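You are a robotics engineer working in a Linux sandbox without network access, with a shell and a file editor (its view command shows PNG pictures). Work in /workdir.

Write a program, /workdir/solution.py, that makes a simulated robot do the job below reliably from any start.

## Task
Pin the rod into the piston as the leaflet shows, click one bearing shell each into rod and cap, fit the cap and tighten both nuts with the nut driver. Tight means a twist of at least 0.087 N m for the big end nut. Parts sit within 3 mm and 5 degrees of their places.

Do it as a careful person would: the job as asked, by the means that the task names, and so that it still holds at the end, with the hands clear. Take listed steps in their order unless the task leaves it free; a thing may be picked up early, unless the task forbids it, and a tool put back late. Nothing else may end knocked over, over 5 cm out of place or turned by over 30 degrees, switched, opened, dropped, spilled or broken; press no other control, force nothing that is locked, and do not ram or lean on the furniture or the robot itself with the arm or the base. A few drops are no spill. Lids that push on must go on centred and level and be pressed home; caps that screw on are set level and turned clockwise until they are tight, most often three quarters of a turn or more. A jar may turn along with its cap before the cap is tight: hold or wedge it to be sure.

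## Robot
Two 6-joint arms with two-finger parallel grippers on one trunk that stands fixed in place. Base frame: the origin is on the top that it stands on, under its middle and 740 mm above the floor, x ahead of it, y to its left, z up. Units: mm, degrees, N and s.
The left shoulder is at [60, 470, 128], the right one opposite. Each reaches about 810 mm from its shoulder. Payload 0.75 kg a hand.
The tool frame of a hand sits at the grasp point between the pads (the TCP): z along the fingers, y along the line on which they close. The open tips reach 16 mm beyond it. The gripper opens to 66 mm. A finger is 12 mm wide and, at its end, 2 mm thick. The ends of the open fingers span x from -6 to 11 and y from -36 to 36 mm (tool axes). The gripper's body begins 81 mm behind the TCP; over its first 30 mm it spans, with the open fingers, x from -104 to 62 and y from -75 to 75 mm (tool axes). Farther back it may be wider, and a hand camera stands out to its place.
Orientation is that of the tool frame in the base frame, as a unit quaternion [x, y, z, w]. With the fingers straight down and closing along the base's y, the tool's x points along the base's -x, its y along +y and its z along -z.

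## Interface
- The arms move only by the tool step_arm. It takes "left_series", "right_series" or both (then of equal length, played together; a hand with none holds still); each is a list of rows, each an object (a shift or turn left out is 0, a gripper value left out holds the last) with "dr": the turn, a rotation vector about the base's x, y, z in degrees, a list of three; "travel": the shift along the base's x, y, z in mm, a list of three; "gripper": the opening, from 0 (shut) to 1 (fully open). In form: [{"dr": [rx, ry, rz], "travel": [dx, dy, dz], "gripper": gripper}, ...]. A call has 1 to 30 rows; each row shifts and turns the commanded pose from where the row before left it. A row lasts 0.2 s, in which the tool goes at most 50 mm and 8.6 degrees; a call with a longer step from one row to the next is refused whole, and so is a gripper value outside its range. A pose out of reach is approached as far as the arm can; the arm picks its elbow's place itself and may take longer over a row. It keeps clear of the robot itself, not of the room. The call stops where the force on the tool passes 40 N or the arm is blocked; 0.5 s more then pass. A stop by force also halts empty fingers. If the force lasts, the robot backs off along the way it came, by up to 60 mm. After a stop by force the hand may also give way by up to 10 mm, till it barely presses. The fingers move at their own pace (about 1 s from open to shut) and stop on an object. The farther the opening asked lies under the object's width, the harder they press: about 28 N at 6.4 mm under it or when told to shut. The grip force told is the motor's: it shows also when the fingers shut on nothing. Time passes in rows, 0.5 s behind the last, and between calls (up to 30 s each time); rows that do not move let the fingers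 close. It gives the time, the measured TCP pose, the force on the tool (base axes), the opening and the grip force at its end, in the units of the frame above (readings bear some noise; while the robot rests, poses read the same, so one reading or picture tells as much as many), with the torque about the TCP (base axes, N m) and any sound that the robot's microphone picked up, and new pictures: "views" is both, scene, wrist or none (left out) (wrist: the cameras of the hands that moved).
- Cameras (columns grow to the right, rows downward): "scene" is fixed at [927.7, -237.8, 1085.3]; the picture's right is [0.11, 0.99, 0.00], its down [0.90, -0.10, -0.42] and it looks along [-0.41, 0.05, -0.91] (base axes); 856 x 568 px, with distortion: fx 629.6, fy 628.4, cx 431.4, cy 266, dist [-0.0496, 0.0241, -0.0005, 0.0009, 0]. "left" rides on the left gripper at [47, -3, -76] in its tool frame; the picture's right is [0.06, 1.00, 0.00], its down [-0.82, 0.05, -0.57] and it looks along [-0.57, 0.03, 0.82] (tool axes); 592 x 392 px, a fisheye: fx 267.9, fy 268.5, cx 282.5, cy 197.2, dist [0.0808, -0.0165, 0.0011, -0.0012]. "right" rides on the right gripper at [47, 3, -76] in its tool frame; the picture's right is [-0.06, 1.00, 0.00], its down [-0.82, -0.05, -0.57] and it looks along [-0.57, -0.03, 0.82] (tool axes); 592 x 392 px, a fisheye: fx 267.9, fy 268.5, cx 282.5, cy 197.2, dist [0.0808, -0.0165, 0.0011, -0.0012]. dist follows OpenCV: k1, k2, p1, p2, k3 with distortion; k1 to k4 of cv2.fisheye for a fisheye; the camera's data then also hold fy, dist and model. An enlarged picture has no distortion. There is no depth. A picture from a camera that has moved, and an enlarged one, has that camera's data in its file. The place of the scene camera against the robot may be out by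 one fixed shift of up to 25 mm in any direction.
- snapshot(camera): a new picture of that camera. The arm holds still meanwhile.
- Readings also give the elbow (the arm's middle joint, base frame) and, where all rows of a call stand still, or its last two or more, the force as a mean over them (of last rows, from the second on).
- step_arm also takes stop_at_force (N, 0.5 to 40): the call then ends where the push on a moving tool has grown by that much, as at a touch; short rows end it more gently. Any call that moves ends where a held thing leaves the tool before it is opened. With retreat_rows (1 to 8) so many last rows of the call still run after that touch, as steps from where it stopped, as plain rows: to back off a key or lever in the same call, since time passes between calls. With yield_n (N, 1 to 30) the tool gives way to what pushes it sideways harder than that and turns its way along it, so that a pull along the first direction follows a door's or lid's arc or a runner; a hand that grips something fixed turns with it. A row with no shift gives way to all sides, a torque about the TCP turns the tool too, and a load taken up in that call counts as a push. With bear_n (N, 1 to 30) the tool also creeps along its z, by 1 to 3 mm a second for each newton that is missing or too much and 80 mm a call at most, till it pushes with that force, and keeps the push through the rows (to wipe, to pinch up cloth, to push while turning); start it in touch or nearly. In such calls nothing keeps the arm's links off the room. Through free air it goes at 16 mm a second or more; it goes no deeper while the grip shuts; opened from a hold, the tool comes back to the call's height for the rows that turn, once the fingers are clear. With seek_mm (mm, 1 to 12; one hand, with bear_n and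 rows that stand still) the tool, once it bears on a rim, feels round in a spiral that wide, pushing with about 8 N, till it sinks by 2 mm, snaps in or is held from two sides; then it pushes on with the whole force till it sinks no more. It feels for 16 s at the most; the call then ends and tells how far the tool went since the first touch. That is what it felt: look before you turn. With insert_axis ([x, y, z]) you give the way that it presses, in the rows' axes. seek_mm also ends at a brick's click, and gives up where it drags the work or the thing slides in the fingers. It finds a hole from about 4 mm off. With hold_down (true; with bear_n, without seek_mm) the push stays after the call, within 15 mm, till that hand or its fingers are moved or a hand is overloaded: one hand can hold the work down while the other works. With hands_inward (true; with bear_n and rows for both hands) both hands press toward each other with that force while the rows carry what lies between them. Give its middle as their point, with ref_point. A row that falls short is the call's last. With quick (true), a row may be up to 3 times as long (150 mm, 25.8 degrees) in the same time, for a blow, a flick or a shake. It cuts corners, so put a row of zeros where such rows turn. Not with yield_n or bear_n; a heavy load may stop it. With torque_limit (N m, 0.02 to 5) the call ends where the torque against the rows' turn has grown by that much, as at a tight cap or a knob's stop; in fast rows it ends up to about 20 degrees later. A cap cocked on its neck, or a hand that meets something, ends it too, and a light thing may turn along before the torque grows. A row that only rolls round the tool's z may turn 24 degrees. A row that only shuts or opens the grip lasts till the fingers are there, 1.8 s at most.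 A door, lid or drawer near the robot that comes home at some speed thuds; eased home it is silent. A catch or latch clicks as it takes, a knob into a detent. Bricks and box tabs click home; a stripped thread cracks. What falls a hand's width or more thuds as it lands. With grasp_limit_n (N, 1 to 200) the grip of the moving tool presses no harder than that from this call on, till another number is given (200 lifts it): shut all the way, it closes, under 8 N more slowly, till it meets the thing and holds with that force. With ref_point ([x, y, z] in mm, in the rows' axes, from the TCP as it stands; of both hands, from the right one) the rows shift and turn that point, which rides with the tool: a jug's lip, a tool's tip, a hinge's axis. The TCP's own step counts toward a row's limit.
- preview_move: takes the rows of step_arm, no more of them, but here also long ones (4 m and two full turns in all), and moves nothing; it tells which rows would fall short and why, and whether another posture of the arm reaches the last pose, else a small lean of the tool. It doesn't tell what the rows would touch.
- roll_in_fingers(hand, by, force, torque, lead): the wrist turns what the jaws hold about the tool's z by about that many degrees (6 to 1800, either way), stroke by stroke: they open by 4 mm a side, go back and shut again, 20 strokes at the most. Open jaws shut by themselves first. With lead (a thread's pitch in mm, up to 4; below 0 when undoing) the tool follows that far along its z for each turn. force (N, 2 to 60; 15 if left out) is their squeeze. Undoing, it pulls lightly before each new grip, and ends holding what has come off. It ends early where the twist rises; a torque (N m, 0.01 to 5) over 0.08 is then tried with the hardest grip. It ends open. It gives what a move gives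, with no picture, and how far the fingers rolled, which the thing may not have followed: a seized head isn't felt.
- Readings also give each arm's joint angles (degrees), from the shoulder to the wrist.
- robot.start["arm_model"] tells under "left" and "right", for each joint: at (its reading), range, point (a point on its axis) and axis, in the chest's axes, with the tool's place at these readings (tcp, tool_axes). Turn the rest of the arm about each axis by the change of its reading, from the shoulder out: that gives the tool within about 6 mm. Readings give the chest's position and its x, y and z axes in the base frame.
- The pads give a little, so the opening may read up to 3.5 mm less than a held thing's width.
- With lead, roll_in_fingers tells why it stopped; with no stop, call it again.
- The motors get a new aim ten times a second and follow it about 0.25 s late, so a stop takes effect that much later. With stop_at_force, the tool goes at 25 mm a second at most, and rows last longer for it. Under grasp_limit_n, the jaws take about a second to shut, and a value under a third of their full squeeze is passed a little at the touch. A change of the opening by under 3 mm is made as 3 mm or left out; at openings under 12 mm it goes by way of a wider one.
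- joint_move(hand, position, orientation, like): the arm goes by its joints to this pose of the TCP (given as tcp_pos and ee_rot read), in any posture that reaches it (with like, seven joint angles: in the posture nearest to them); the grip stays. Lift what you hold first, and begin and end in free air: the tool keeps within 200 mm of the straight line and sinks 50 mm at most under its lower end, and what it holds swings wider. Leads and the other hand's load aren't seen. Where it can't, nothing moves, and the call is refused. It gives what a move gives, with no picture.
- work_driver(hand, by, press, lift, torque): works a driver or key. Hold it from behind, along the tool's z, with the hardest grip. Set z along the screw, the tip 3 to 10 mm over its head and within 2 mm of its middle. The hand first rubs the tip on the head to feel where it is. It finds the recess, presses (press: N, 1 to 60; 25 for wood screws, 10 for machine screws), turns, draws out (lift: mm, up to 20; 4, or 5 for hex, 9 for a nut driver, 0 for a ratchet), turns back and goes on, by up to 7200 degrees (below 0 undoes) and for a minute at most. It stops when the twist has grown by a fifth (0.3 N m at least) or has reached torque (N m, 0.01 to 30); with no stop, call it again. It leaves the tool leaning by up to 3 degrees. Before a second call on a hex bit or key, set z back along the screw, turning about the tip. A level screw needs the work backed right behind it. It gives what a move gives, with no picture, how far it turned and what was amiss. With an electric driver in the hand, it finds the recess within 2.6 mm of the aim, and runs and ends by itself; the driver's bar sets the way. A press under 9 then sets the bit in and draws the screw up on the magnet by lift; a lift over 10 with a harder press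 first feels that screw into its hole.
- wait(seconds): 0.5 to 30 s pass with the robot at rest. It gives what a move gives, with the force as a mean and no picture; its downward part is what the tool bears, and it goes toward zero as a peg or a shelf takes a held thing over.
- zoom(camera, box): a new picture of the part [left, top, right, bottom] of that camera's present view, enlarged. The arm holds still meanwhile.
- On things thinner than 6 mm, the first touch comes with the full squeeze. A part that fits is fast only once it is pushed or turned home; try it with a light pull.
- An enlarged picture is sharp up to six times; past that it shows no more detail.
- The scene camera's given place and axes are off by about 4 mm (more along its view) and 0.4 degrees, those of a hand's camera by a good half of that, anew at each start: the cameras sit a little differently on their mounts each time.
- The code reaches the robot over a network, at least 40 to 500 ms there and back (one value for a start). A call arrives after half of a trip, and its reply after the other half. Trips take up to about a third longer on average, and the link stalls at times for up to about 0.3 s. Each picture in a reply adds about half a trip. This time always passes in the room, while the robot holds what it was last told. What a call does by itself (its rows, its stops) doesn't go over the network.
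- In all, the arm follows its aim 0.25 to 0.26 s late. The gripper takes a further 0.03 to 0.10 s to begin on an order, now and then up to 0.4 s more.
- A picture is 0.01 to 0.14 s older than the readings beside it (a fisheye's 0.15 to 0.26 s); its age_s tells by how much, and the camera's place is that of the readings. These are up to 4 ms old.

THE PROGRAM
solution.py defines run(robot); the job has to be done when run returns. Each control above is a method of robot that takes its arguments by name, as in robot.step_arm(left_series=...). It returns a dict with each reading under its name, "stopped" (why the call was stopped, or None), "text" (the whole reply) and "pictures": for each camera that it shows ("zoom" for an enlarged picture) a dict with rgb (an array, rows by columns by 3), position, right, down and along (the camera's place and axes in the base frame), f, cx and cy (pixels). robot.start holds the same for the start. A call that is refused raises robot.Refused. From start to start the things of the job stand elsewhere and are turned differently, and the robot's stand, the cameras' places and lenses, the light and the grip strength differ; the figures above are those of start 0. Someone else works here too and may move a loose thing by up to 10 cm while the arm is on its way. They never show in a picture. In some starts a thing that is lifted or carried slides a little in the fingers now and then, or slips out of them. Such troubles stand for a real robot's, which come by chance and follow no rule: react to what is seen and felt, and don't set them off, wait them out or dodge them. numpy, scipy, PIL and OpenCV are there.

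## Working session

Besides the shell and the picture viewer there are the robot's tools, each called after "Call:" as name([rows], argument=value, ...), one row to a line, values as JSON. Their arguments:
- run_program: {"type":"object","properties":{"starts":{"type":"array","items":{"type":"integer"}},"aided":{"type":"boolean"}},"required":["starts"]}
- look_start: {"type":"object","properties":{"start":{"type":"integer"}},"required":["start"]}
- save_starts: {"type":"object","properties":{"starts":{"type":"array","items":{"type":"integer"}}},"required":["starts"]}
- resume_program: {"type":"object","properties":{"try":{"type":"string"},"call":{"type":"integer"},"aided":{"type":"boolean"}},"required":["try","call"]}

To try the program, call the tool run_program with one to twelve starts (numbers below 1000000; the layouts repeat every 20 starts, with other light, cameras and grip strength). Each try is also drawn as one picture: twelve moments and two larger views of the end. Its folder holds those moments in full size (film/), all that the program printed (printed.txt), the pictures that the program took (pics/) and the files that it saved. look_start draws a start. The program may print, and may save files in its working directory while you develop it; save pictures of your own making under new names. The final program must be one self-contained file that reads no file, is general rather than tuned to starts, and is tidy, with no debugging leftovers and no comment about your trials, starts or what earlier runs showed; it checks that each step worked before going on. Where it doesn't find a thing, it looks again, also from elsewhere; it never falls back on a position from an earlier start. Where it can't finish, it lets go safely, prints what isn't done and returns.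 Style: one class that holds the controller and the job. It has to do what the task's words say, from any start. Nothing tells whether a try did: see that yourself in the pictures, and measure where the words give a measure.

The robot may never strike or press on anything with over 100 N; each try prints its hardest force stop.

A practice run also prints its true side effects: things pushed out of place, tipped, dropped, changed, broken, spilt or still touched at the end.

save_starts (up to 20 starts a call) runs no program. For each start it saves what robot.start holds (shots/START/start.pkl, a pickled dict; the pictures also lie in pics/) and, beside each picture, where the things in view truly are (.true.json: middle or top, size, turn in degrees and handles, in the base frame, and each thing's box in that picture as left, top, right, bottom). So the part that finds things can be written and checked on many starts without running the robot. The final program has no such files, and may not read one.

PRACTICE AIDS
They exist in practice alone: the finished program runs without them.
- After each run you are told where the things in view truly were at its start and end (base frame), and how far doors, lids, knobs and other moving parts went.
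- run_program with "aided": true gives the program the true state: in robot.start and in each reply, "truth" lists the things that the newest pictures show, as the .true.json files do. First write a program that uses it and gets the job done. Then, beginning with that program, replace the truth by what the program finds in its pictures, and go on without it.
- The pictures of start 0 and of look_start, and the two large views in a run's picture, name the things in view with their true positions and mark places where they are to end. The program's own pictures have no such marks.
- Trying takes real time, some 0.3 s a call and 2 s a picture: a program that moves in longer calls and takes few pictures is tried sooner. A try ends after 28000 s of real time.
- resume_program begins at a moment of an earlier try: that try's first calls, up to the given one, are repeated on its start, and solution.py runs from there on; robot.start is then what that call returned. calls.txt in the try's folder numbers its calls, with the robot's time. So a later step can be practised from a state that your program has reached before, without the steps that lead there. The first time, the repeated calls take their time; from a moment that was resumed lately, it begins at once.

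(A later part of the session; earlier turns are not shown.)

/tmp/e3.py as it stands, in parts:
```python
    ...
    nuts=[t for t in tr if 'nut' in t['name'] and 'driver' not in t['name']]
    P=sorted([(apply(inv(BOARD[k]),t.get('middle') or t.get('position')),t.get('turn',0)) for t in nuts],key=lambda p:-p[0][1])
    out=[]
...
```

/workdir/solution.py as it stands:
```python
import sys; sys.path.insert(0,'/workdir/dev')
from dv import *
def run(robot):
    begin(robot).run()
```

```bash
cd /workdir; cat dev/dv.py dev/off.py dev/full.py build.py dev/ed.py
```

```text
"""dev wrapper: logging, checkpoints, overlays"""
import pickle, time, os, glob
from tools import *
from rec import Rec
import core
np.set_printoptions(precision=2,suppress=True,linewidth=200)
def describe(T):
    z=T[:3,2]; return 'tilt %.0f head %.0f'%(np.degrees(np.arccos(-z[2])),np.degrees(np.arctan2(z[1],z[0])))+' x '+str(T[:3,0])+' at '+str(T[:3,3].round(0))
class Dev(PistonJob):
    overlays=True
    def log(s,*a):
        with open('log.txt','a') as f: print(f'[{s.robot.n-1} t{getattr(s,"t",0):.0f}]',*a,file=f)
    def take_in(s,r):
        s.t=r['t']; s.reply=r
        for l in r.get('text','').split('\n'):
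            if any(w in l for w in ('sound','click','thud','crack','heard')): s.log('SOUND',l,repr(r.get('heard')))
        if r.get('stopped'): s.log('STOP',r['stopped'])
        return super().take_in(r)
    def match(s,*a,**o):
        s.last_fit=super().match(*a,**o); return s.last_fit
    def draw(s,views,names,marks,f=None,tag=''):
        th={n:Record(**vars(t)) for n,t in s.things.items()}
        if f:
            for n in f.poses: th[n].pose=f.poses[n]
        for v in views:
            order=[*names,*marks]; order+=[n for n in th if th[n].shape is not None and n not in order]
            B=[(th[n].shape if n in (*names,*marks) else blind(th[n].shape),world_pose(th,n)) for n in order]
            im=np.concatenate([v.picture['rgb'],overlay(v.picture,world_pose(th,v.carrier),B,1,6)],1)
            Image.fromarray(im).save(f'look_{s.robot.n-1:04d}_{v.carrier.split()[0]}{tag}.jpg',quality=88)
    def recognise(s,views,names,marks=('board',),**o):
        t=time.process_time(); ok=super().recognise(views,names,marks,**o); f=s.last_fit
        s.log('look',' '.join(v.carrier.split()[0] for v in views),'ok' if not ok and f.share>0.6 else 'FAIL',' '.join(f'{n}:{a:.2f}/{b}' for n,(a,b) in f.match.items()),f'{time.process_time()-t:.1f}s')
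        for k,n in enumerate(f.poses):
            if n!='scene camera' and np.abs(f.twists[6*k:6*k+6]).max()>0.6: s.log('     ',n,f.twists[6*k:6*k+6])
        if s.overlays: s.draw(views,names,marks,f)
        return ok
    def rediscover(s,views,name,*a,**o):
        t=time.process_time(); b=s.things.get(name); ok=super().rediscover(views,name,*a,**o)
        s.log('rediscover',name,ok,twist_of(inv(b.pose)@s.things[name].pose) if ok and b else '',f'{time.process_time()-t:.1f}s')
        if s.overlays and s.things.get(name): s.draw(views,[name],('board',),None,'_re')
        return ok
    def settle(s,side,goal,*a,**o):
        n=s.robot.n; m=super().settle(side,goal,*a,**o); s.log('settle',side,f'{m:.2f} in {s.robot.n-n}'); return m
    def fingers(s,side,gap,*a,**o):
        g=super().fingers(side,gap,*a,**o); s.log('fingers',side,gap,'->',g,'force',s.reply[side+'_gripper_force']); return g
    def move(s,side,goal,push=None):
        a=s.arms[side]; aim=s.posture(side,goal); moves=aim-a.posture
        r=super().move(side,goal,push)
        if push is not None and np.any(push): s.log('   push',push,'miss',s.miss(side,goal,PAD),'at',apply(s.things[side].pose,PAD),'F',r[side+'_ft_force'])
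        with open('moves.pkl','ab') as f: pickle.dump(dict(n=s.robot.n-1,side=side,aim=aim,moves=moves,push=push,cmd=posture_for(side,a.command),q=a.posture,bias=a.bias,play=a.play,held=[n for n in PARTS if n in s.things and s.holder(n)==side]),f)
        return r
    def choose(s,name,*a,**o):
        t=time.process_time(); c=super().choose(name,*a,**o)
        s.log('choose',name,c.taker[0]+c.way[0]+c.side[0],round(float(c.cost),1),c.first.width,c.last.width,describe(s.where(name)@c.first.poses[c.number]),f'{time.process_time()-t:.1f}s'); return c
    def advance(s,name,T,way,*a,**o):
        r=super().advance(name,T,way,*a,**o); s.log('advance',name,'to',T[:3,3],'short %.1f'%r,'off',twist_of(inv(T)@s.where(name))); return r
    def travel(s,side,goal,*a,**o):
        t=time.process_time(); n=s.robot.n; super().travel(side,goal,*a,**o); s.log('travel',side,describe(s.things[side].pose),f'{time.process_time()-t:.1f}s')
    def save(s,tag):
        d={k:v for k,v in vars(s).items() if k not in('robot','reply','models','last_fit','handling')}
        pickle.dump(d,open(f'ck_{tag}.pkl','wb')); s.log('checkpoint',tag)
    done=0; stop_at=99
    def steps(s):
        for k,(text,step) in enumerate(super().steps()):
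            if s.done<=k<s.stop_at: s.log('=== STEP',k,text); yield text,step
    def attempt(s,step,tries):
        def logged():
            try: return step()
            except Exception as e:
                import traceback; s.log('TROUBLE',repr(e),' < '.join(f'{f.name}:{f.lineno}' for f in traceback.extract_tb(e.__traceback__)[::-1][:5])); raise
        r=super().attempt(logged,tries)
        if not r and step!=s.withdraw: s.done+=1; s.save(f's{s.done}')
        return r
    def offset(s,name,T):
        o=super().offset(name,T)
        if norm(o[1])<100: s.log('   offset',name,o.ravel())
        return o
    def rod_offset(s): o=super().rod_offset(); s.log('   rod offset',o); return o
    def stroke(s,side,centre,T,angle,*a):
        g=super().stroke(side,centre,T,angle,*a); s.log('stroke',angle,'gap',g); return g
    def widest_arc(s,*a):
        r=super().widest_arc(*a); s.log('arc',r[0],describe(r[1]),r[2]); return r
    def follow_board(s):
        b=s.arms['left'].base; super().follow_board(); s.log('follow_board',twist_of(b@inv(s.arms['left'].base)))
    def off(s,side,goal): return twist_of(inv(goal)@s.things[side].pose)
    def shot(s,camera,points=None,tag=''):
        v=s.view(camera,points); Image.fromarray(v.picture['rgb']).save(f'shot_{s.robot.n-1:04d}_{camera}{tag}.jpg',quality=90); return v
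def begin(robot,ck=None):
    robot=Rec(robot); J=Dev(robot)
    if ck:
        d=pickle.load(open(ck,'rb')); vars(J).update(d)
        robot.n=int([l for l in open(os.path.dirname(ck)+'/log.txt') if l.strip().endswith('checkpoint '+os.path.basename(ck)[3:-4])][0][1:].split()[0])+1
        for a in J.arms.values():
            if np.shape(getattr(a,'friction_doubt',0))!=(12,12): a.friction_doubt=FRICTION_DOUBT; a.bias=a.bias*0; a.play=a.play*0
        for n in J.things:
            if n in J.models: J.things[n].shape=J.models[n].shape
    return J
"""offline job from a checkpoint or a saved start"""
from dv import *
class Fake:
    n=0
    class Refused(Exception): pass
    def __init__(s,start): s.start=start
    def snapshot(s,camera): return s.start
def fresh(start):
    os.chdir('/tmp'); J=Dev(Fake(pickle.load(open(f'/workdir/shots/{start}/start.pkl','rb')))); J.log=lambda *a:print(*a); return J
def offline(ck,start=0):
    J=fresh(start); vars(J).update(pickle.load(open(ck,'rb')))
    for a in J.arms.values():
        if np.shape(getattr(a,'friction_doubt',0))!=(12,12): a.friction_doubt=FRICTION_DOUBT
    for n in J.things:
        if n in J.models: J.things[n].shape=J.models[n].shape
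    return J
def layout(k):
    """surveyed and parked"""
    f=f'/workdir/dev/cache/lay{k}.pkl'
    if not os.path.exists(f):
        J=fresh(k); v=J.view('scene'); J.find_board(v); J.find_leaflet(v); J.spot_nuts(v); print([J.where(n)[:3,3] for n in NUTS if n in J.things]); os.makedirs('/workdir/dev/cache',exist_ok=True)
        pickle.dump((J.where('leaflet'),J.things['scene camera'].pose,J.arms['left'].base),open(f,'wb'))
    J=fresh(k); L,C,B=pickle.load(open(f,'rb'))
    J.things['leaflet']=Record(pose=L,parent=None,shape=J.models['leaflet'].shape); J.put('scene camera',C,spread(1,0.1))
    B=inv(BOARD[k])
    for side in SIDES: J.arms[side].base=B; J.note_posture(side,PARKING[side].copy())
    return J
def why(J,side,T,gap,name):
    a=J.arms[side]; B=J.surroundings(side,(OTHER[side],name)); q=J.posture(side,T)
    r=np.minimum(q-JOINT_RANGE[:,0],JOINT_RANGE[:,1]-q)
    return 'room %.0f(j%d) hand %.1f arm %.0f'%(r.min(),r.argmin(),clearance(T[None],hand_body(gap),B,30)[0],arm_clearance(side,q+a.offsets,a.base,B,60)[0])
def stage(J,n):
    """things as after step n"""
    J.things['piston'].pose=spin(2,180)
    if n>=2: J.things['rod'].pose=pose(166*Z)
    if n>=3: J.put('pin',pose(46*Z),spread(1,1),'piston')
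    if n>=4: J.put('shell 1',np.eye(4),spread(1,1),'rod')
    if n>=5: J.put('shell 2',np.eye(4),spread(1,1),'cap')
    if n>=6: J.things['cap'].pose=pose(166*Z)@spin(0,180)
    return J
from dv import *
def run(robot):
    begin(robot).run()
"""python build.py [final | SCRIPT]: concatenates src into dev/core.py; solution.py is the final file or a dev stub"""
import sys,glob
src=''.join(open(f).read() for f in sorted(glob.glob('/workdir/src/*.py')))
open('/workdir/dev/core.py','w').write(src)
if len(sys.argv)>1:
    open('/workdir/solution.py','w').write(src if sys.argv[1]=='final' else "import sys; sys.path.insert(0,'/workdir/dev')\n"+open(f'/workdir/dev/{sys.argv[1]}.py').read())
def sub(f,a,b,n=1):
    f='/workdir/'+({'m':'src/b_models.py','c':'src/c_fit.py','d':'src/d_arm.py','e':'src/e_job.py','f':'src/f_steps.py','g':'src/g_leaflet.py','a':'src/a_geometry.py','dv':'dev/dv.py'}.get(f,f))
    s=open(f).read(); assert s.count(a)>=1,(f,a); assert n==0 or s.count(a)==1,('many',f,a); open(f,'w').write(s.replace(a,b))
def method(f,name,text):
    """replaces a method (or appends it)"""
    import re
    f='/workdir/'+({'e':'src/e_job.py','f':'src/f_steps.py','g':'src/g_leaflet.py'}.get(f,f)); s=open(f).read()
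    m=re.search(r'^    def '+name+r'\(.*?(?=^\n    def |^\n    # ----|\Z)',s,re.S|re.M)
    text=text.strip('\n')+'\n'
    open(f,'w').write(s[:m.start()]+text+s[m.end():] if m else s+'\n'+text)
```

```bash
cd /workdir; sed -i "s/t.get('middle') or t.get('position')/t['centre']/; s/t.get('turn',0)/t['yaw']/" /tmp/e3.py; sed -i "/os.system/d" /tmp/e3.py; cp /tmp/e3.py dev/e3.py; python build.py full; timeout 560 python /tmp/e3.py 2>&1 | tail -30
```

```text
0 [-98. 234.] ldl 3 arc80 v0 [-160.   78.] ldl 4 arc50 v0 | ldl 3 l100 | ldl 3 l75 | ldl 3
1 [-98.  94.] ldl 3 arc75 v0 [-134.   42.] ldl 5 arc35 v0 | ldl 3 l95 | ldl 3 r75 | ldl 3
2 [ 13. 165.] ldl 3 arc80 v0 [-63.  98.] ldl 4 arc50 v0 | ldl 3 l100 | ldl 3 r75 | ldl 3
3 [-134.  200.] lsl 9 arc80 v0 [-164.  141.] lsl 10 arc50 v0 | ldl 3 l100 | ldl 4 r75 | ldl 3
4 [-132.  189.] ldl 3 arc80 v0 [ 13. 161.] lsl 10 arc50 v0 | ldl 3 l100 | ldl 3 r75 | ldl 3
5 [ 43. 159.] ldl 3 arc85 v1 [  49. -188.] rdr 4 arc110 v0 | ldl 3 l95 | rdr 3 r115 | ldl 3
6 [-32. 243.] ldl 3 arc80 v0 [-135.  -73.] rsr 10 arc40 v0 | ldl 3 l100 | ldl 3 l75 | ldl 3
7 [-136.   81.] lsl 9 arc75 v0 [ -32. -123.] rsr 166 arc55 v8 | ldl 3 l95 | ldl 3 r75 | ldl 3
8 [-62. 230.] ldl 3 arc80 v0 [-97.  88.] lsl 10 arc50 v0 | ldl 3 l100 | ldl 3 r75 | ldl 3
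9 [-121.  159.] ldl 5 arc65 v0 [-116.   17.] rsr 10 arc75 v0 | ldl 3 l85 | rdr 4 r95 | ldl 4
10 [-154.  -26.] rsr 9 arc70 v0 [-112.  -93.] rsr 9 arc100 v0 | ldl 4 r90 | rdr 3 r110 | rpl 22
11 [139. 222.] lsl 145 arc60 v9 [ 26. 198.] lsr 14 arc120 v0 | ldl 3 r105 | rdr 3 r120 | ldl 4
12 [-83.  80.] lsl 9 arc80 v0 [-123.  -74.] rsr 10 arc55 v0 | ldl 3 l100 | ldl 4 r75 | ldl 3
13 [-162.   87.] lsl 9 arc80 v0 [-101.   76.] lsl 10 arc50 v0 | ldl 3 l95 | ldl 3 r75 | ldl 3
14 [-85. 230.] lsl 9 arc80 v0 [  3. 192.] lsl 10 arc50 v0 | ldl 3 l100 | ldl 4 r75 | ldl 3
15 [-120.   21.] lsl 9 arc85 v0 [94.  2.] lsl 251 arc50 v5 | ldl 3 l100 | rdr 3 r115 | ldl 3
16 [ 137. -105.] rsr 114 arc120 v0 [  44. -127.] rsr 74 arc120 v1 | ldl 3 l120 | rdr 3 r120 | ldl 3
17 [-51. 245.] lsl 9 arc80 v0 [-131.  -51.] ldl 5 arc50 v0 | ldl 3 l100 | ldl 3 r75 | ldl 3
18 [-48. 245.] ldl 4 arc80 v0 [  2. 176.] lsl 10 arc50 v0 | ldl 3 l100 | ldl 3 r75 | ldl 3
19 [ 15. 171.] lsl 9 arc80 v0 [-124.  -57.] ldl 7 arc50 v0 | ldl 3 l100 | ldl 3 l75 | ldl 3
```

Call:
run_program(starts=[20,25,30,36])

```text
start 20: the program ran to its end; ended at 1242 s after 820 calls; force stops 0; side effects: pr driver on the floor; picture: runs/056_start20/film.png
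truly, at the start (base frame, mm): forged piston rod middle [485.0, -130.0, 100.0], turned 90.0 degrees; wrist pin middle [615.0, -120.0, 35.0], turned 90.0 degrees; big end cap middle [485.0, 190.0, 34.0], turned 90.0 degrees; bearing shell middle [615.0, -240.0, 35.0], turned 90.0 degrees; bearing shell middle [515.0, -240.0, 35.0], turned 90.0 degrees; big end nut middle [395.0, 108.0, 20.0], turned 117.0 degrees; big end nut middle [457.0, 264.0, 20.0], turned -54.0 degrees; mailer leaflet middle [233.0, -860.0, 173.0], turned 90.0 degrees; piston leaflet middle [243.0, -34.0, 133.0], turned 90.0 degrees; piston parts board middle [535.0, 30.0, 81.0], turned 90.0 degrees; stubby nut driver middle [575.0, 310.0, 64.0], turned 90.0 degrees; slipper piston middle [555.0, 30.0, 41.0], turned 90.0 degrees; cylinder head leaflet middle [27.0, -860.0, 173.0], turned 90.0 degrees
truly, at the end (base frame, mm): forged piston rod middle [555.0, 29.0, 113.0], turned 90.0 degrees; wrist pin middle [556.0, 30.0, 46.0], turned 90.0 degrees; big end cap middle [556.0, 29.0, 180.0], turned 90.0 degrees; bearing shell middle [556.0, 29.0, 177.0], turned 92.0 degrees; bearing shell middle [556.0, 29.0, 154.0], turned 89.0 degrees; big end nut middle [555.0, -3.0, 193.0], turned 104.0 degrees; big end nut middle [556.0, 59.0, 194.0], turned -112.0 degrees; piston leaflet middle [243.0, -34.0, 133.0], turned 90.0 degrees
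Trouble: the driver slipped out of the fingers.
Trouble: the driver is not to be found.
Trouble: the driver is not to be found.
Trouble: the driver is not to be found.
Not done: putting the driver back.

start 25: the program ran to its end; ended at 110 s after 91 calls; force stops 0; side effects: none; picture: runs/056_start25/film.png
truly, at the start (base frame, mm): forged piston rod middle [435.0, -180.0, 100.0], turned 90.0 degrees; wrist pin middle [565.0, -170.0, 35.0], turned 90.0 degrees; big end cap middle [435.0, 140.0, 34.0], turned 90.0 degrees; bearing shell middle [565.0, -290.0, 35.0], turned 90.0 degrees; bearing shell middle [465.0, -290.0, 35.0], turned 90.0 degrees; big end nut middle [554.0, -208.0, 20.0], turned 14.0 degrees; big end nut middle [548.0, 139.0, 20.0], turned -94.0 degrees; piston leaflet middle [206.0, 44.0, 133.0], turned 93.0 degrees; mailer leaflet middle [183.0, -910.0, 173.0], turned 90.0 degrees; stubby nut driver middle [525.0, 260.0, 64.0], turned 90.0 degrees; piston parts board middle [485.0, -20.0, 81.0], turned 90.0 degrees; slipper piston middle [505.0, -20.0, 41.0], turned 90.0 degrees; cylinder head leaflet middle [-23.0, -910.0, 173.0], turned 90.0 degrees
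truly, at the end (base frame, mm): forged piston rod middle [435.0, -180.0, 100.0], turned 90.0 degrees; wrist pin middle [565.0, -170.0, 35.0], turned 90.0 degrees; big end cap middle [435.0, 140.0, 34.0], turned 90.0 degrees; bearing shell middle [565.0, -290.0, 35.0], turned 90.0 degrees; bearing shell middle [465.0, -290.0, 35.0], turned 90.0 degrees; big end nut middle [554.0, -208.0, 20.0], turned 14.0 degrees; big end nut middle [548.0, 139.0, 20.0], turned -94.0 degrees; slipper piston middle [421.0, 252.0, 41.0], turned -158.0 degrees; stubby nut driver middle [525.0, 260.0, 64.0], turned 90.0 degrees; piston leaflet middle [206.0, 44.0, 133.0], turned 93.0 degrees
Trouble: the piston slipped out of the fingers.
Trouble: the piston is not to be found.
Trouble: the piston is not to be found.
Trouble: the piston is not to be found.
Not done: turning the piston's open side to the robot, setting the rod into the piston, putting the pin in, pushing the pin home, clicking a shell into the rod, clicking a shell into the cap, fitting the cap, starting the nut 1, starting the nut 2, tightening the nut 1, tightening the nut 2, putting the driver back.

start 30: the program ran to its end; ended at 281 s after 261 calls; force stops 0; side effects: none; picture: runs/056_start30/film.png
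truly, at the start (base frame, mm): forged piston rod middle [485.0, -230.0, 100.0], turned 90.0 degrees; wrist pin middle [615.0, -220.0, 35.0], turned 90.0 degrees; big end cap middle [485.0, 90.0, 34.0], turned 90.0 degrees; bearing shell middle [615.0, -340.0, 35.0], turned 90.0 degrees; bearing shell middle [515.0, -340.0, 35.0], turned 90.0 degrees; big end nut middle [443.0, -163.0, 20.0], turned -26.0 degrees; big end nut middle [401.0, -96.0, 20.0], turned -37.0 degrees; piston leaflet middle [247.0, -87.0, 133.0], turned 91.0 degrees; stubby nut driver middle [575.0, 210.0, 64.0], turned 90.0 degrees; piston parts board middle [535.0, -70.0, 81.0], turned 90.0 degrees; slipper piston middle [555.0, -70.0, 41.0], turned 90.0 degrees
truly, at the end (base frame, mm): forged piston rod middle [485.0, -230.0, 100.0], turned 90.0 degrees; wrist pin middle [615.0, -220.0, 35.0], turned 90.0 degrees; big end cap middle [485.0, 90.0, 34.0], turned 90.0 degrees; bearing shell middle [615.0, -340.0, 35.0], turned 90.0 degrees; bearing shell middle [515.0, -340.0, 35.0], turned 90.0 degrees; big end nut middle [443.0, -163.0, 20.0], turned -26.0 degrees; big end nut middle [401.0, -96.0, 20.0], turned -37.0 degrees; piston leaflet middle [247.0, -87.0, 133.0], turned 91.0 degrees; stubby nut driver middle [575.0, 210.0, 64.0], turned 90.0 degrees
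Trouble: the piston is not where it should be.
Trouble: the piston is not where it should be.
Trouble: the piston is not where it should be.
Trouble: the piston is not where it should be.
Not done: turning the piston's open side to the robot, setting the rod into the piston, putting the pin in, pushing the pin home, clicking a shell into the rod, clicking a shell into the cap, fitting the cap, starting the nut 1, starting the nut 2, tightening the nut 1, tightening the nut 2, putting the driver back.

start 36: the program ran to its end; ended at 145 s after 121 calls; force stops 0; side effects: none; picture: runs/056_start36/film.png
truly, at the start (base frame, mm): forged piston rod middle [435.0, -173.0, 100.0], turned 135.0 degrees; wrist pin middle [520.0, -74.0, 35.0], turned 135.0 degrees; big end cap middle [209.0, 53.0, 34.0], turned 135.0 degrees; bearing shell middle [605.0, -159.0, 35.0], turned 135.0 degrees; bearing shell middle [534.0, -230.0, 35.0], turned 135.0 degrees; big end nut middle [542.0, 12.0, 5.0], turned -102.0 degrees; slipper piston middle [371.0, -11.0, 41.0], turned 135.0 degrees; piston parts board middle [357.0, -25.0, 81.0], turned 135.0 degrees; stubby nut driver middle [187.0, 202.0, 64.0], turned 135.0 degrees; piston leaflet middle [183.0, -277.0, 133.0], turned 138.0 degrees; cylinder head leaflet middle [627.0, -1013.0, 173.0], turned 135.0 degrees
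truly, at the end (base frame, mm): forged piston rod middle [435.0, -173.0, 100.0], turned 135.0 degrees; wrist pin middle [520.0, -74.0, 35.0], turned 135.0 degrees; big end cap middle [209.0, 53.0, 34.0], turned 135.0 degrees; bearing shell middle [605.0, -159.0, 35.0], turned 135.0 degrees; bearing shell middle [534.0, -230.0, 35.0], turned 135.0 degrees; big end nut middle [542.0, 12.0, 5.0], turned -102.0 degrees; piston leaflet middle [183.0, -277.0, 133.0], turned 138.0 degrees; stubby nut driver middle [187.0, 202.0, 64.0], turned 135.0 degrees; slipper piston middle [271.0, -57.0, 41.0], turned -155.0 degrees
Trouble: there is no place to stand the piston.
Trouble: there is no free way for the right arm.
Trouble: there is no free way for the right arm.
Trouble: there is no free way for the right arm.
Not done: turning the piston's open side to the robot, setting the rod into the piston, putting the pin in, pushing the pin home, clicking a shell into the rod, clicking a shell into the cap, fitting the cap, starting the nut 1, starting the nut 2, tightening the nut 1, tightening the nut 2, putting the driver back.
```

```bash
cd /workdir; f(){ grep -v "^\[[0-9]* t[0-9]*\]       " runs/$1/log.txt; }; f 056_start25 | cut -c1-220; echo; f 056_start36 | cut -c1-220 | sed -n 18,200p
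```

```text
[0 t0] === STEP 0 finding the parts
[2 t6] travel left tilt 10 head -24 x [-0.89  0.42 -0.17] at [-194.  388.  335.] 0.0s
[3 t11] travel right tilt 10 head 25 x [-0.9  -0.41 -0.17] at [-201. -323.  335.] 0.0s
[4 t14] travel left tilt 17 head -46 x [-0.66  0.69 -0.3 ] at [-117.  164.  276.] 0.0s
[5 t14] look left ok board:0.89/534 pin:1.00/3 piston:0.76/69 driver:1.00/40 cap:0.97/92 shell 1:0.90/18 rod:0.89/16 0.2s
[6 t16] travel left tilt 17 head -43 x [-0.26  0.93 -0.25] at [-80. 161. 254.] 0.0s
[7 t16] look left ok shell 2:1.00/2 board:0.89/491 pin:0.80/4 piston:0.70/45 cap:0.91/51 shell 1:1.00/7 rod:0.86/43 0.1s
[8 t18] travel left tilt 15 head -72 x [-0.72  0.65 -0.22] at [-72. 139. 231.] 0.0s
[9 t18] look left ok board:0.89/574 pin:0.83/5 piston:0.76/68 driver:1.00/52 cap:0.92/70 shell 1:1.00/15 0.1s
[10 t19] travel left tilt 15 head -36 x [-0.77  0.59 -0.25] at [-89. 112. 212.] 0.0s
[11 t19] look left ok board:0.90/607 pin:0.83/5 piston:0.73/108 driver:0.98/55 cap:0.93/71 shell 1:1.00/9 0.1s
[12 t23] travel left tilt 9 head -21 x [-0.88  0.45 -0.16] at [-197.  377.  338.] 0.0s
[13 t25] travel right tilt 16 head 42 x [-0.72 -0.64 -0.27] at [-123. -150.  280.] 0.0s
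[14 t25] look right ok shell 2:0.93/42 board:0.86/618 pin:0.53/18 piston:0.75/72 shell 1:0.92/33 rod:0.81/144 0.3s
[15 t27] travel right tilt 16 head 68 x [-0.78 -0.58 -0.24] at [ -92. -153.  255.] 0.0s
[16 t27] look right ok shell 2:0.96/44 board:0.83/623 pin:0.45/15 piston:0.76/72 cap:0.50/6 shell 1:0.96/45 rod:0.90/181 0.1s
[17 t29] travel right tilt 18 head 1 x [-0.82 -0.5  -0.28] at [-121.  -87.  227.] 0.0s
[18 t29] look right ok shell 2:0.79/34 board:0.87/720 pin:0.92/12 piston:0.75/124 cap:0.71/20 shell 1:0.95/21 rod:0.86/215 0.2s
[19 t31] travel right tilt 36 head 10 x [-0.8  -0.13 -0.58] at [-151.  -83.  172.] 0.0s
[20 t31] look right ok shell 2:0.86/43 board:0.86/698 piston:0.79/147 driver:1.00/20 cap:0.80/70 rod:0.93/162 0.1s
[21 t35] travel right tilt 11 head 26 x [-0.9  -0.39 -0.19] at [-203. -334.  337.] 0.0s
[21 t35] checkpoint s1
[21 t35] === STEP 1 turning the piston's open side to the robot
[21 t35] choose piston lsl 12.5 4.2 4.2 tilt 50 head -29 x [ 0.56 -0.31  0.77] at [-27. -22.  69.] 0.1s
[23 t43] travel left tilt 50 head -29 x [ 0.56 -0.31  0.77] at [-53.  -7.  93.] 0.3s
[24 t43] look left ok board:0.80/115 piston:0.81/418 0.2s
[26 t44] look left ok board:0.88/142 piston:0.84/383 0.3s
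[27 t46] settle left 0.56 in 1
[29 t47] settle left 0.59 in 1
[30 t48] fingers left 0 -> 4.1 force 33.6
[39 t55] look left ok board:0.41/130 piston:0.81/297 0.2s
[40 t62] travel left tilt 49 head 61 x [0.35 0.55 0.76] at [-63. 252.  93.] 0.3s
[41 t62] look left FAIL board:0.80/8 piston:0.17/62 0.2s
[43 t62] look scene ok board:0.92/1187 0.1s
[43 t62] follow_board [ 0.09  0.47 -0.    0.    0.   -0.02]
[44 t62] rediscover piston True [ 0.76  0.85 -2.24  0.5  -0.99  1.83] 1.2s
[44 t62] look left ok board:0.00/0 piston:0.81/278 0.1s
[45 t66] advance piston to [-85.59 276.5    7.  ] short -0.7 off [ 0.81 -0.26 -0.73 -0.08  0.06  0.27]
[46 t66] advance piston to [-85.59 276.5   -1.  ] short 1.2 off [ 0.25 -0.06  1.25 -0.28 -0.06  0.33]
[48 t68] fingers left 13 -> 12.8 force 0.0
[51 t78] travel left tilt 50 head -118 x [-0.3  -0.57  0.77] at [-95. 330.  95.] 0.4s
[52 t78] look left ok board:0.77/79 piston:0.81/444 0.1s
[54 t79] look left ok board:0.61/60 piston:0.77/364 0.4s
[55 t80] settle left 0.33 in 1
[57 t82] settle left 0.23 in 1
[58 t83] fingers left 0 -> 3.9 force 32.7
[62 t85] look left ok board:0.82/80 piston:0.82/297 0.2s
[63 t89] STOP stopped in row 8 (left hand): the held thing left the tool; the commanded pose is now the measured one
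[63 t89] TROUBLE Unfinished('the piston slipped out of the fingers') miss_thing:1055 < take_in:1050 < take_in:18 < play:1365 < follow:1403
[66 t91] fingers left 13 -> 12.9 force 0.0
[69 t96] travel left tilt 9 head -23 x [-0.88  0.44 -0.15] at [-200.  376.  337.] 0.0s
[71 t96] look scene ok board:0.92/1227 0.1s
[71 t96] follow_board [ 0.01 -0.   -0.    0.    0.   -0.01]
[73 t96] look scene FAIL board:0.73/81 piston:0.08/58 0.7s
[75 t96] look scene ok board:0.93/1223 0.1s
[75 t96] follow_board [-0.02  0.   -0.    0.    0.   -0.  ]
[75 t96] look scene FAIL board:0.76/88 piston:0.07/52 1.1s
[75 t96] TROUBLE Unfinished('the piston is not to be found') locate:1804 < fetch:1780 < turn_piston:1868 < logged:68
[79 t102] look scene ok board:0.92/1220 0.1s
[79 t102] follow_board [-0. -0. -0.  0.  0. -0.]
[81 t102] look scene FAIL board:0.74/82 piston:0.08/60 1.1s
[83 t102] look scene ok board:0.93/1225 0.1s
[83 t102] follow_board [ 0.  0. -0.  0.  0.  0.]
[83 t102] look scene FAIL board:0.74/86 piston:0.08/57 1.1s
[83 t102] TROUBLE Unfinished('the piston is not to be found') locate:1804 < fetch:1780 < turn_piston:1868 < logged:68
[87 t107] look scene ok board:0.92/1217 0.1s
[87 t107] follow_board [-0. -0. -0.  0.  0.  0.]
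[89 t107] look scene FAIL board:0.76/88 piston:0.08/60 1.1s
[91 t107] look scene ok board:0.92/1223 0.0s
[91 t107] follow_board [-0.  0. -0.  0.  0. -0.]
[91 t107] look scene FAIL board:0.75/88 piston:0.07/53 1.0s
[91 t107] TROUBLE Unfinished('the piston is not to be found') locate:1804 < fetch:1780 < turn_piston:1868 < logged:68
[91 t107] === STEP 2 setting the rod into the piston
[91 t107] === STEP 3 putting the pin in
[91 t107] === STEP 4 pushing the pin home
[91 t107] === STEP 5 clicking a shell into the rod
[91 t107] === STEP 6 clicking a shell into the cap
[91 t107] === STEP 7 fitting the cap
[91 t107] === STEP 8 starting the nut 1
[91 t107] === STEP 9 starting the nut 2
[91 t107] === STEP 10 tightening the nut 1
[91 t107] === STEP 11 tightening the nut 2
[91 t107] === STEP 12 putting the driver back

[18 t29] look right ok cap:0.75/69 shell 1:0.90/26 piston:0.76/153 shell 2:0.88/15 driver:0.50/1 rod:0.77/160 pin:0.67/22 board:0.84/632 0.2s
[19 t30] travel right tilt 16 head 1 x [-0.96 -0.01 -0.27] at [-109.  -62.  210.] 0.0s
[20 t30] look right FAIL cap:0.33/29 shell 1:0.00/0 piston:0.62/131 shell 2:0.28/5 driver:0.41/18 rod:0.23/42 pin:0.40/14 board:0.48/346 0.5s
[21 t33] travel right tilt 12 head -27 x [-0.93  0.32 -0.2 ] at [-292. -200.  339.] 0.0s
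[21 t33] checkpoint s1
[21 t33] === STEP 1 turning the piston's open side to the robot
[21 t33] choose piston rsr 11.8 4.2 4.2 tilt 50 head -29 x [ 0.56 -0.31  0.77] at [-27. -22.  69.] 0.1s
[23 t41] travel right tilt 50 head -29 x [ 0.56 -0.31  0.77] at [-54.  -8.  93.] 0.2s
[24 t41] look right ok board:0.74/107 piston:0.75/393 1.0s
[26 t43] look right FAIL board:0.57/87 piston:0.14/64 0.4s
[28 t43] look scene ok board:0.94/1384 0.1s
[28 t43] follow_board [ 1.09 -1.13  0.    0.   -0.   -0.05]
[28 t43] look right ok board:0.47/69 piston:0.77/325 0.1s
[29 t45] settle right 0.61 in 1
[39 t52] settle right 1.39 in 9
[40 t54] fingers right 0 -> 4.0 force 32.8
[49 t60] look right ok board:0.39/109 piston:0.71/283 0.9s
[49 t60] TROUBLE Unfinished('there is no place to stand the piston') stand_and_retake:1728 < fetch:1790 < turn_piston:1868 < logged:68
[53 t63] look scene ok board:0.94/1423 0.1s
[53 t63] follow_board [-0.06 -0.01  0.    0.   -0.   -0.  ]
[54 t63] choose piston rsr 9.9 4.2 4.2 tilt 50 head -29 x [ 0.55 -0.32  0.77] at [-82. -24. 123.] 0.0s
[56 t76] travel right tilt 50 head 41 x [0.51 0.4  0.76] at [-92.   5.  91.] 0.2s
[57 t76] look right ok board:0.58/118 piston:0.71/284 0.5s
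[58 t78] advance piston to [-104.89   37.74    7.  ] short -0.4 off [-0.26  0.22 -0.37  0.17  0.04  0.23]
[59 t78] advance piston to [-104.89   37.74   -1.  ] short 1.2 off [-0.17 -0.44  1.21  0.12 -0.11 -0.13]
[61 t80] fingers right 13 -> 13.2 force 0.1
[62 t81] TROUBLE Unfinished('there is no free way for the right arm') travel:1545 < travel:58 < grasp:1611 < stand_and_retake:1732 < fetch:1790
[65 t88] travel right tilt 12 head -28 x [-0.92  0.32 -0.2 ] at [-295. -195.  341.] 0.0s
[67 t88] look scene ok board:0.94/1424 0.1s
[67 t88] follow_board [ 0.01  0.02  0.    0.   -0.   -0.  ]
[68 t88] choose piston rsr 10.1 4.2 4.2 tilt 44 head 42 x [0.54 0.48 0.69] at [-92.   5.  71.] 0.1s
[69 t94] travel right tilt 44 head 42 x [0.54 0.47 0.69] at [-113.  -14.   99.] 0.0s
[70 t94] look right ok board:0.62/96 piston:0.77/447 0.1s
[72 t95] look right FAIL board:0.22/39 piston:0.16/80 0.4s
[74 t95] look scene ok board:0.94/1419 0.1s
[74 t95] follow_board [-0. -0.  0. -0. -0. -0.]
[74 t95] look right ok board:0.27/46 piston:0.78/405 0.2s
[75 t97] settle right 0.71 in 1
[77 t99] settle right 0.38 in 1
[78 t100] fingers right 0 -> 4.0 force 33.2
[82 t102] look right ok board:0.38/79 piston:0.77/307 0.1s
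[83 t104] travel right tilt 44 head 42 x [0.53 0.48 0.7 ] at [-89.   7.  94.] 0.0s
[84 t104] look right ok board:0.61/120 piston:0.78/308 0.0s
[85 t105] advance piston to [-104.89   37.74    7.  ] short 0.4 off [-0.58  0.17  0.43 -0.1   0.15  0.17]
[86 t106] advance piston to [-104.89   37.74   -1.  ] short 1.8 off [ 0.68 -0.64  1.82 -0.19 -0.02  0.06]
[88 t108] fingers right 13 -> 13.2 force 0.1
[89 t109] TROUBLE Unfinished('there is no free way for the right arm') travel:1545 < travel:58 < grasp:1611 < stand_and_retake:1732 < fetch:1790
[92 t116] travel right tilt 11 head -27 x [-0.93  0.32 -0.2 ] at [-296. -196.  341.] 0.1s
[94 t116] look scene ok board:0.94/1425 0.0s
[94 t116] follow_board [-0.   -0.02  0.   -0.   -0.    0.01]
[95 t116] choose piston rsr 10.1 4.2 4.2 tilt 44 head 42 x [0.54 0.48 0.69] at [-91.   5.  71.] 0.0s
[96 t122] travel right tilt 44 head 42 x [0.54 0.48 0.69] at [-112.  -14.   99.] 0.0s
[97 t122] look right ok board:0.62/99 piston:0.73/423 0.7s
[99 t124] look right FAIL board:0.26/46 piston:0.17/84 0.3s
[101 t124] look scene ok board:0.94/1418 0.0s
[101 t124] follow_board [ 0. -0.  0. -0.  0. -0.]
[101 t124] look right ok board:0.46/75 piston:0.80/403 0.1s
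[102 t126] settle right 0.23 in 1
[108 t130] settle right 0.32 in 5
[109 t131] fingers right 0 -> 4.0 force 33.1
[113 t134] look right ok board:0.27/55 piston:0.78/309 0.1s
[114 t136] travel right tilt 44 head 41 x [0.54 0.47 0.7 ] at [-90.   6.  96.] 0.0s
[115 t136] look right ok board:0.49/100 piston:0.80/312 0.0s
[116 t136] advance piston to [-104.89   37.74    7.  ] short 0.8 off [ 0.44 -0.11  0.76 -0.2  -0.16  0.17]
[117 t137] advance piston to [-104.89   37.74   -1.  ] short 1.4 off [ 0.48  0.08  1.43 -0.17 -0.25  0.01]
[119 t139] fingers right 13 -> 13.2 force 0.2
[120 t140] TROUBLE Unfinished('there is no free way for the right arm') travel:1545 < travel:58 < grasp:1611 < stand_and_retake:1732 < fetch:1790
[120 t140] === STEP 2 setting the rod into the piston
[120 t140] === STEP 3 putting the pin in
[120 t140] === STEP 4 pushing the pin home
[120 t140] === STEP 5 clicking a shell into the rod
[120 t140] === STEP 6 clicking a shell into the cap
[120 t140] === STEP 7 fitting the cap
[120 t140] === STEP 8 starting the nut 1
[120 t140] === STEP 9 starting the nut 2
[120 t140] === STEP 10 tightening the nut 1
[120 t140] === STEP 11 tightening the nut 2
[120 t140] === STEP 12 putting the driver back
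[121 t145] travel right tilt 12 head -27 x [-0.93  0.32 -0.2 ] at [-295. -197.  342.] 0.0s
```

```bash
cd /workdir; f(){ grep -v "^\[[0-9]* t[0-9]*\]       " runs/$1/log.txt; }; f 056_start30 | cut -c1-220 | sed -n 18,110p; echo; f 056_start20 | cut -c1-220 | grep -E "STEP|TROUBLE|FAIL|SOUND|STOP"
```

```text
[18 t28] look right ok piston:0.76/138 pin:0.80/16 rod:0.88/212 cap:0.70/31 shell 2:0.84/31 shell 1:0.91/20 board:0.89/723 0.1s
[19 t30] travel right tilt 17 head 3 x [-0.96 -0.05 -0.29] at [-110.  -62.  209.] 0.0s
[20 t30] look right ok piston:0.81/171 pin:0.65/22 rod:0.78/146 driver:0.86/18 cap:0.89/84 shell 2:0.90/19 shell 1:0.94/16 board:0.91/662 0.1s
[21 t34] travel right tilt 12 head 24 x [-0.88 -0.42 -0.21] at [-250. -286.  340.] 0.0s
[21 t34] checkpoint s1
[21 t34] === STEP 1 turning the piston's open side to the robot
[21 t34] choose piston rsr 14.3 4.2 4.2 tilt 48 head 29 x [0.59 0.32 0.74] at [-27.  23.  70.] 0.1s
[23 t41] travel right tilt 48 head 29 x [0.58 0.32 0.75] at [-53.   9.  94.] 0.2s
[24 t41] look right ok piston:0.80/420 board:0.93/139 0.1s
[26 t42] look right FAIL piston:0.18/80 board:0.20/30 0.3s
[28 t42] look scene ok board:0.92/1048 0.0s
[28 t42] follow_board [-0.03  0.46  0.    0.   -0.   -0.01]
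[28 t42] look right ok piston:0.86/402 board:0.58/79 0.2s
[29 t44] settle right 0.38 in 1
[31 t46] settle right 0.56 in 1
[32 t47] fingers right 0 -> 4.1 force 32.5
[41 t53] look right ok piston:0.85/313 board:0.31/103 0.1s
[43 t66] travel right tilt 48 head 139 x [-0.51  0.43  0.74] at [-141. -305.   97.] 1.1s
[44 t66] look right ok piston:0.74/275 board:0.93/99 0.6s
[45 t68] advance piston to [-127.19 -273.45    7.  ] short 0.7 off [ 0.04  0.14  0.71  0.09  0.   -0.14]
[46 t69] advance piston to [-127.19 -273.45   -1.  ] short 1.9 off [ 0.26 -0.14  1.92  0.01 -0.04 -0.07]
[48 t71] fingers right 13 -> 13.2 force 0.0
[50 t78] travel right tilt 50 head -42 x [-0.48  0.43 -0.77] at [-134. -223.  101.] 0.3s
[51 t78] look right ok piston:0.76/564 board:0.79/33 0.1s
[53 t79] look right FAIL piston:0.28/202 board:0.56/31 0.3s
[55 t79] look scene ok board:0.92/1129 0.0s
[55 t79] follow_board [ 0.01  0.01  0.    0.   -0.   -0.  ]
[55 t79] look right ok piston:0.76/544 board:0.63/34 0.2s
[56 t81] settle right 0.59 in 1
[58 t82] settle right 0.54 in 1
[59 t83] fingers right 0 -> 4.1 force 32.1
[63 t86] look right ok piston:0.69/419 board:0.80/37 0.8s
[64 t92] travel right tilt 50 head 29 x [-0.55 -0.33 -0.77] at [-76.  26. 129.] 0.2s
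[65 t92] look right ok piston:0.72/436 board:0.59/150 0.5s
[73 t97] look right scene FAIL piston:0.57/562 board:0.83/640 0.8s
[75 t97] look scene ok board:0.92/1026 0.0s
[75 t97] follow_board [-0.01  0.    0.    0.   -0.   -0.  ]
[76 t97] rediscover piston True [ 0.15 -0.29 -0.13 -0.27 -0.11  0.22] 1.8s
[76 t97] look right scene ok piston:0.64/638 board:0.82/632 1.6s
[85 t110] settle right 0.45 in 9
[86 t111] advance piston to [ 0.  0. 11.] short -1.7 off [ 0.88  0.71 -1.71  0.22 -0.12 -0.14]
[87 t112] advance piston to [0. 0. 5.] short 0.4 off [ 0.24 -0.27  0.43  0.02 -0.02  0.09]
[88 t112] advance piston to [ 0.  0. -1.] short 2.2 off [-1.08 -0.71  2.17 -0.13  0.2   0.1 ]
[90 t114] fingers right 13 -> 13.2 force 0.1
[93 t115] look right scene FAIL piston:0.43/443 board:0.81/639 1.4s
[95 t115] look scene ok board:0.92/1046 0.1s
[95 t115] follow_board [ 0.21 -0.15  0.    0.   -0.    0.03]
[95 t115] look right scene FAIL piston:0.55/554 board:0.79/623 2.1s
[95 t115] TROUBLE Unfinished('the piston is not where it should be') miss_thing:1055 < expect:1633 < turn_piston:1882 < logged:68
[98 t126] travel right tilt 12 head 24 x [-0.88 -0.42 -0.21] at [-252. -285.  341.] 0.2s
[100 t126] look scene ok board:0.92/1131 0.1s
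[100 t126] follow_board [ 0.02 -0.    0.    0.   -0.    0.01]
[102 t126] look scene ok piston:0.76/275 board:0.92/562 0.2s
[102 t126] choose piston rdr 6.8 4.2 4.2 tilt 50 head 29 x [0.56 0.31 0.77] at [-27.  22.  70.] 0.0s
[104 t136] travel right tilt 50 head 29 x [0.56 0.32 0.76] at [-56.   7.  93.] 0.2s
[105 t136] look right ok piston:0.80/436 board:0.98/146 0.1s
[107 t137] look right FAIL piston:0.21/92 board:0.17/26 0.4s
[109 t137] look scene ok board:0.91/1049 0.0s
[109 t137] follow_board [ 0.19 -0.23  0.    0.   -0.    0.  ]
[109 t137] look right ok piston:0.86/418 board:0.34/45 0.1s
[112 t140] settle right 0.47 in 3
[114 t142] settle right 0.51 in 1
[115 t143] fingers right 0 -> 4.1 force 32.3
[124 t150] look right ok piston:0.83/300 board:0.29/103 0.1s
[125 t150] travel right tilt 50 head 29 x [0.57 0.3  0.77] at [-78.  24. 127.] 0.0s
[126 t150] look right ok piston:0.85/313 board:0.73/233 0.1s
[134 t155] look right scene ok piston:0.80/604 board:0.84/721 0.1s
[139 t160] settle right 0.52 in 5
[140 t161] advance piston to [ 0.  0. 11.] short -0.8 off [ 0.52  0.15 -0.78  0.17  0.03  0.15]
[141 t162] advance piston to [0. 0. 5.] short -0.4 off [ 0.42  0.51 -0.36  0.16 -0.18  0.04]
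[142 t162] advance piston to [ 0.  0. -1.] short 1.4 off [-0.61 -0.38  1.39 -0.05  0.19  0.  ]
[144 t165] fingers right 13 -> 13.2 force 0.0
[147 t166] look right scene FAIL piston:0.44/367 board:0.73/548 1.0s
[149 t166] look scene ok board:0.91/1036 0.0s
[149 t166] follow_board [ 0.42  0.05  0.    0.   -0.    0.  ]
[149 t166] look right scene FAIL piston:0.42/357 board:0.77/574 1.5s
[149 t166] TROUBLE Unfinished('the piston is not where it should be') miss_thing:1055 < expect:1633 < turn_piston:1882 < logged:68
[153 t179] travel right tilt 12 head 24 x [-0.88 -0.42 -0.21] at [-253. -287.  341.] 0.3s
[155 t179] look scene ok board:0.92/1138 0.0s
[155 t179] follow_board [ 0.02 -0.    0.    0.   -0.    0.01]
[157 t179] look scene ok piston:0.77/275 board:0.92/560 0.1s
[157 t179] choose piston rdr 7.6 4.2 4.2 tilt 50 head 29 x [0.56 0.31 0.77] at [-28.  23.  69.] 0.0s
[159 t188] travel right tilt 49 head 29 x [0.56 0.33 0.76] at [-56.   8.  91.] 0.2s
[160 t188] look right ok piston:0.81/442 board:0.94/160 0.1s
[162 t190] look right FAIL piston:0.15/69 board:0.23/34 0.3s
[164 t190] look scene ok board:0.92/1052 0.0s
[164 t190] follow_board [ 0.18 -0.22  0.    0.    0.    0.  ]
[164 t190] look right ok piston:0.84/405 board:0.31/42 0.4s
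[169 t195] settle right 0.21 in 5
[171 t196] settle right 0.36 in 1
[172 t197] fingers right 0 -> 4.1 force 32.4
[181 t204] look right ok piston:0.82/305 board:0.36/126 0.1s
[182 t205] travel right tilt 50 head 29 x [0.56 0.32 0.76] at [-80.  23. 127.] 0.0s

[0 t0] === STEP 0 finding the parts
[21 t38] === STEP 1 turning the piston's open side to the robot
[63 t104] look left FAIL piston:0.24/89 board:0.76/241 0.5s
[89 t128] === STEP 2 setting the rod into the piston
[151 t206] === STEP 3 putting the pin in
[189 t268] look left FAIL piston:0.58/120 board:0.90/178 pin:0.93/153 0.2s
[210 t288] === STEP 4 pushing the pin home
[213 t291] look left FAIL piston:0.33/153 board:0.76/201 pin:0.98/92 0.6s
[236 t313] === STEP 5 clicking a shell into the rod
[283 t382] SOUND heard: snap 'snap'
[287 t384] === STEP 6 clicking a shell into the cap
[346 t485] SOUND heard: snap 'snap'
[350 t487] === STEP 7 fitting the cap
[365 t515] look right FAIL cap:0.45/167 0.6s
[403 t557] === STEP 8 starting the nut 1
[421 t588] look left FAIL rod:0.83/171 board:0.92/104 nut 1:0.36/46 cap:0.88/346 0.8s
[446 t612] === STEP 9 starting the nut 2
[468 t644] look left FAIL nut 2:0.58/92 0.1s
[471 t644] look left FAIL nut 2:0.59/93 0.4s
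[527 t701] === STEP 10 tightening the nut 1
[636 t934] STOP stopped in row 4 (left hand): the held thing left the tool; the commanded pose is now the measured one
[642 t942] === STEP 11 tightening the nut 2
[776 t1197] === STEP 12 putting the driver back
[790 t1215] SOUND heard: thud, thud 'thud, thud'
[790 t1215] STOP stopped in row 8 (left hand): the held thing left the tool; the commanded pose is now the measured one
[790 t1215] TROUBLE Unfinished('the driver slipped out of the fingers') miss_thing:1055 < take_in:1050 < take_in:18 < play:1365 < follow:1403
[800 t1225] look scene FAIL board:0.88/131 driver:0.20/46 0.5s
[802 t1225] look scene FAIL board:0.88/131 driver:0.16/36 0.7s
[802 t1225] TROUBLE Unfinished('the driver is not to be found') locate:1804 < fetch:1780 < fetch_driver:2119 < stow_driver:2195 < logged:68
[808 t1231] look scene FAIL board:0.88/131 driver:0.21/48 0.7s
[810 t1231] look scene FAIL board:0.88/131 driver:0.23/53 0.8s
[810 t1231] TROUBLE Unfinished('the driver is not to be found') locate:1804 < fetch:1780 < fetch_driver:2119 < stow_driver:2195 < logged:68
[816 t1238] look scene FAIL board:0.88/131 driver:0.20/46 0.8s
[818 t1238] look scene FAIL board:0.88/131 driver:0.22/49 0.8s
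[818 t1238] TROUBLE Unfinished('the driver is not to be found') locate:1804 < fetch:1780 < fetch_driver:2119 < stow_driver:2195 < logged:68
```

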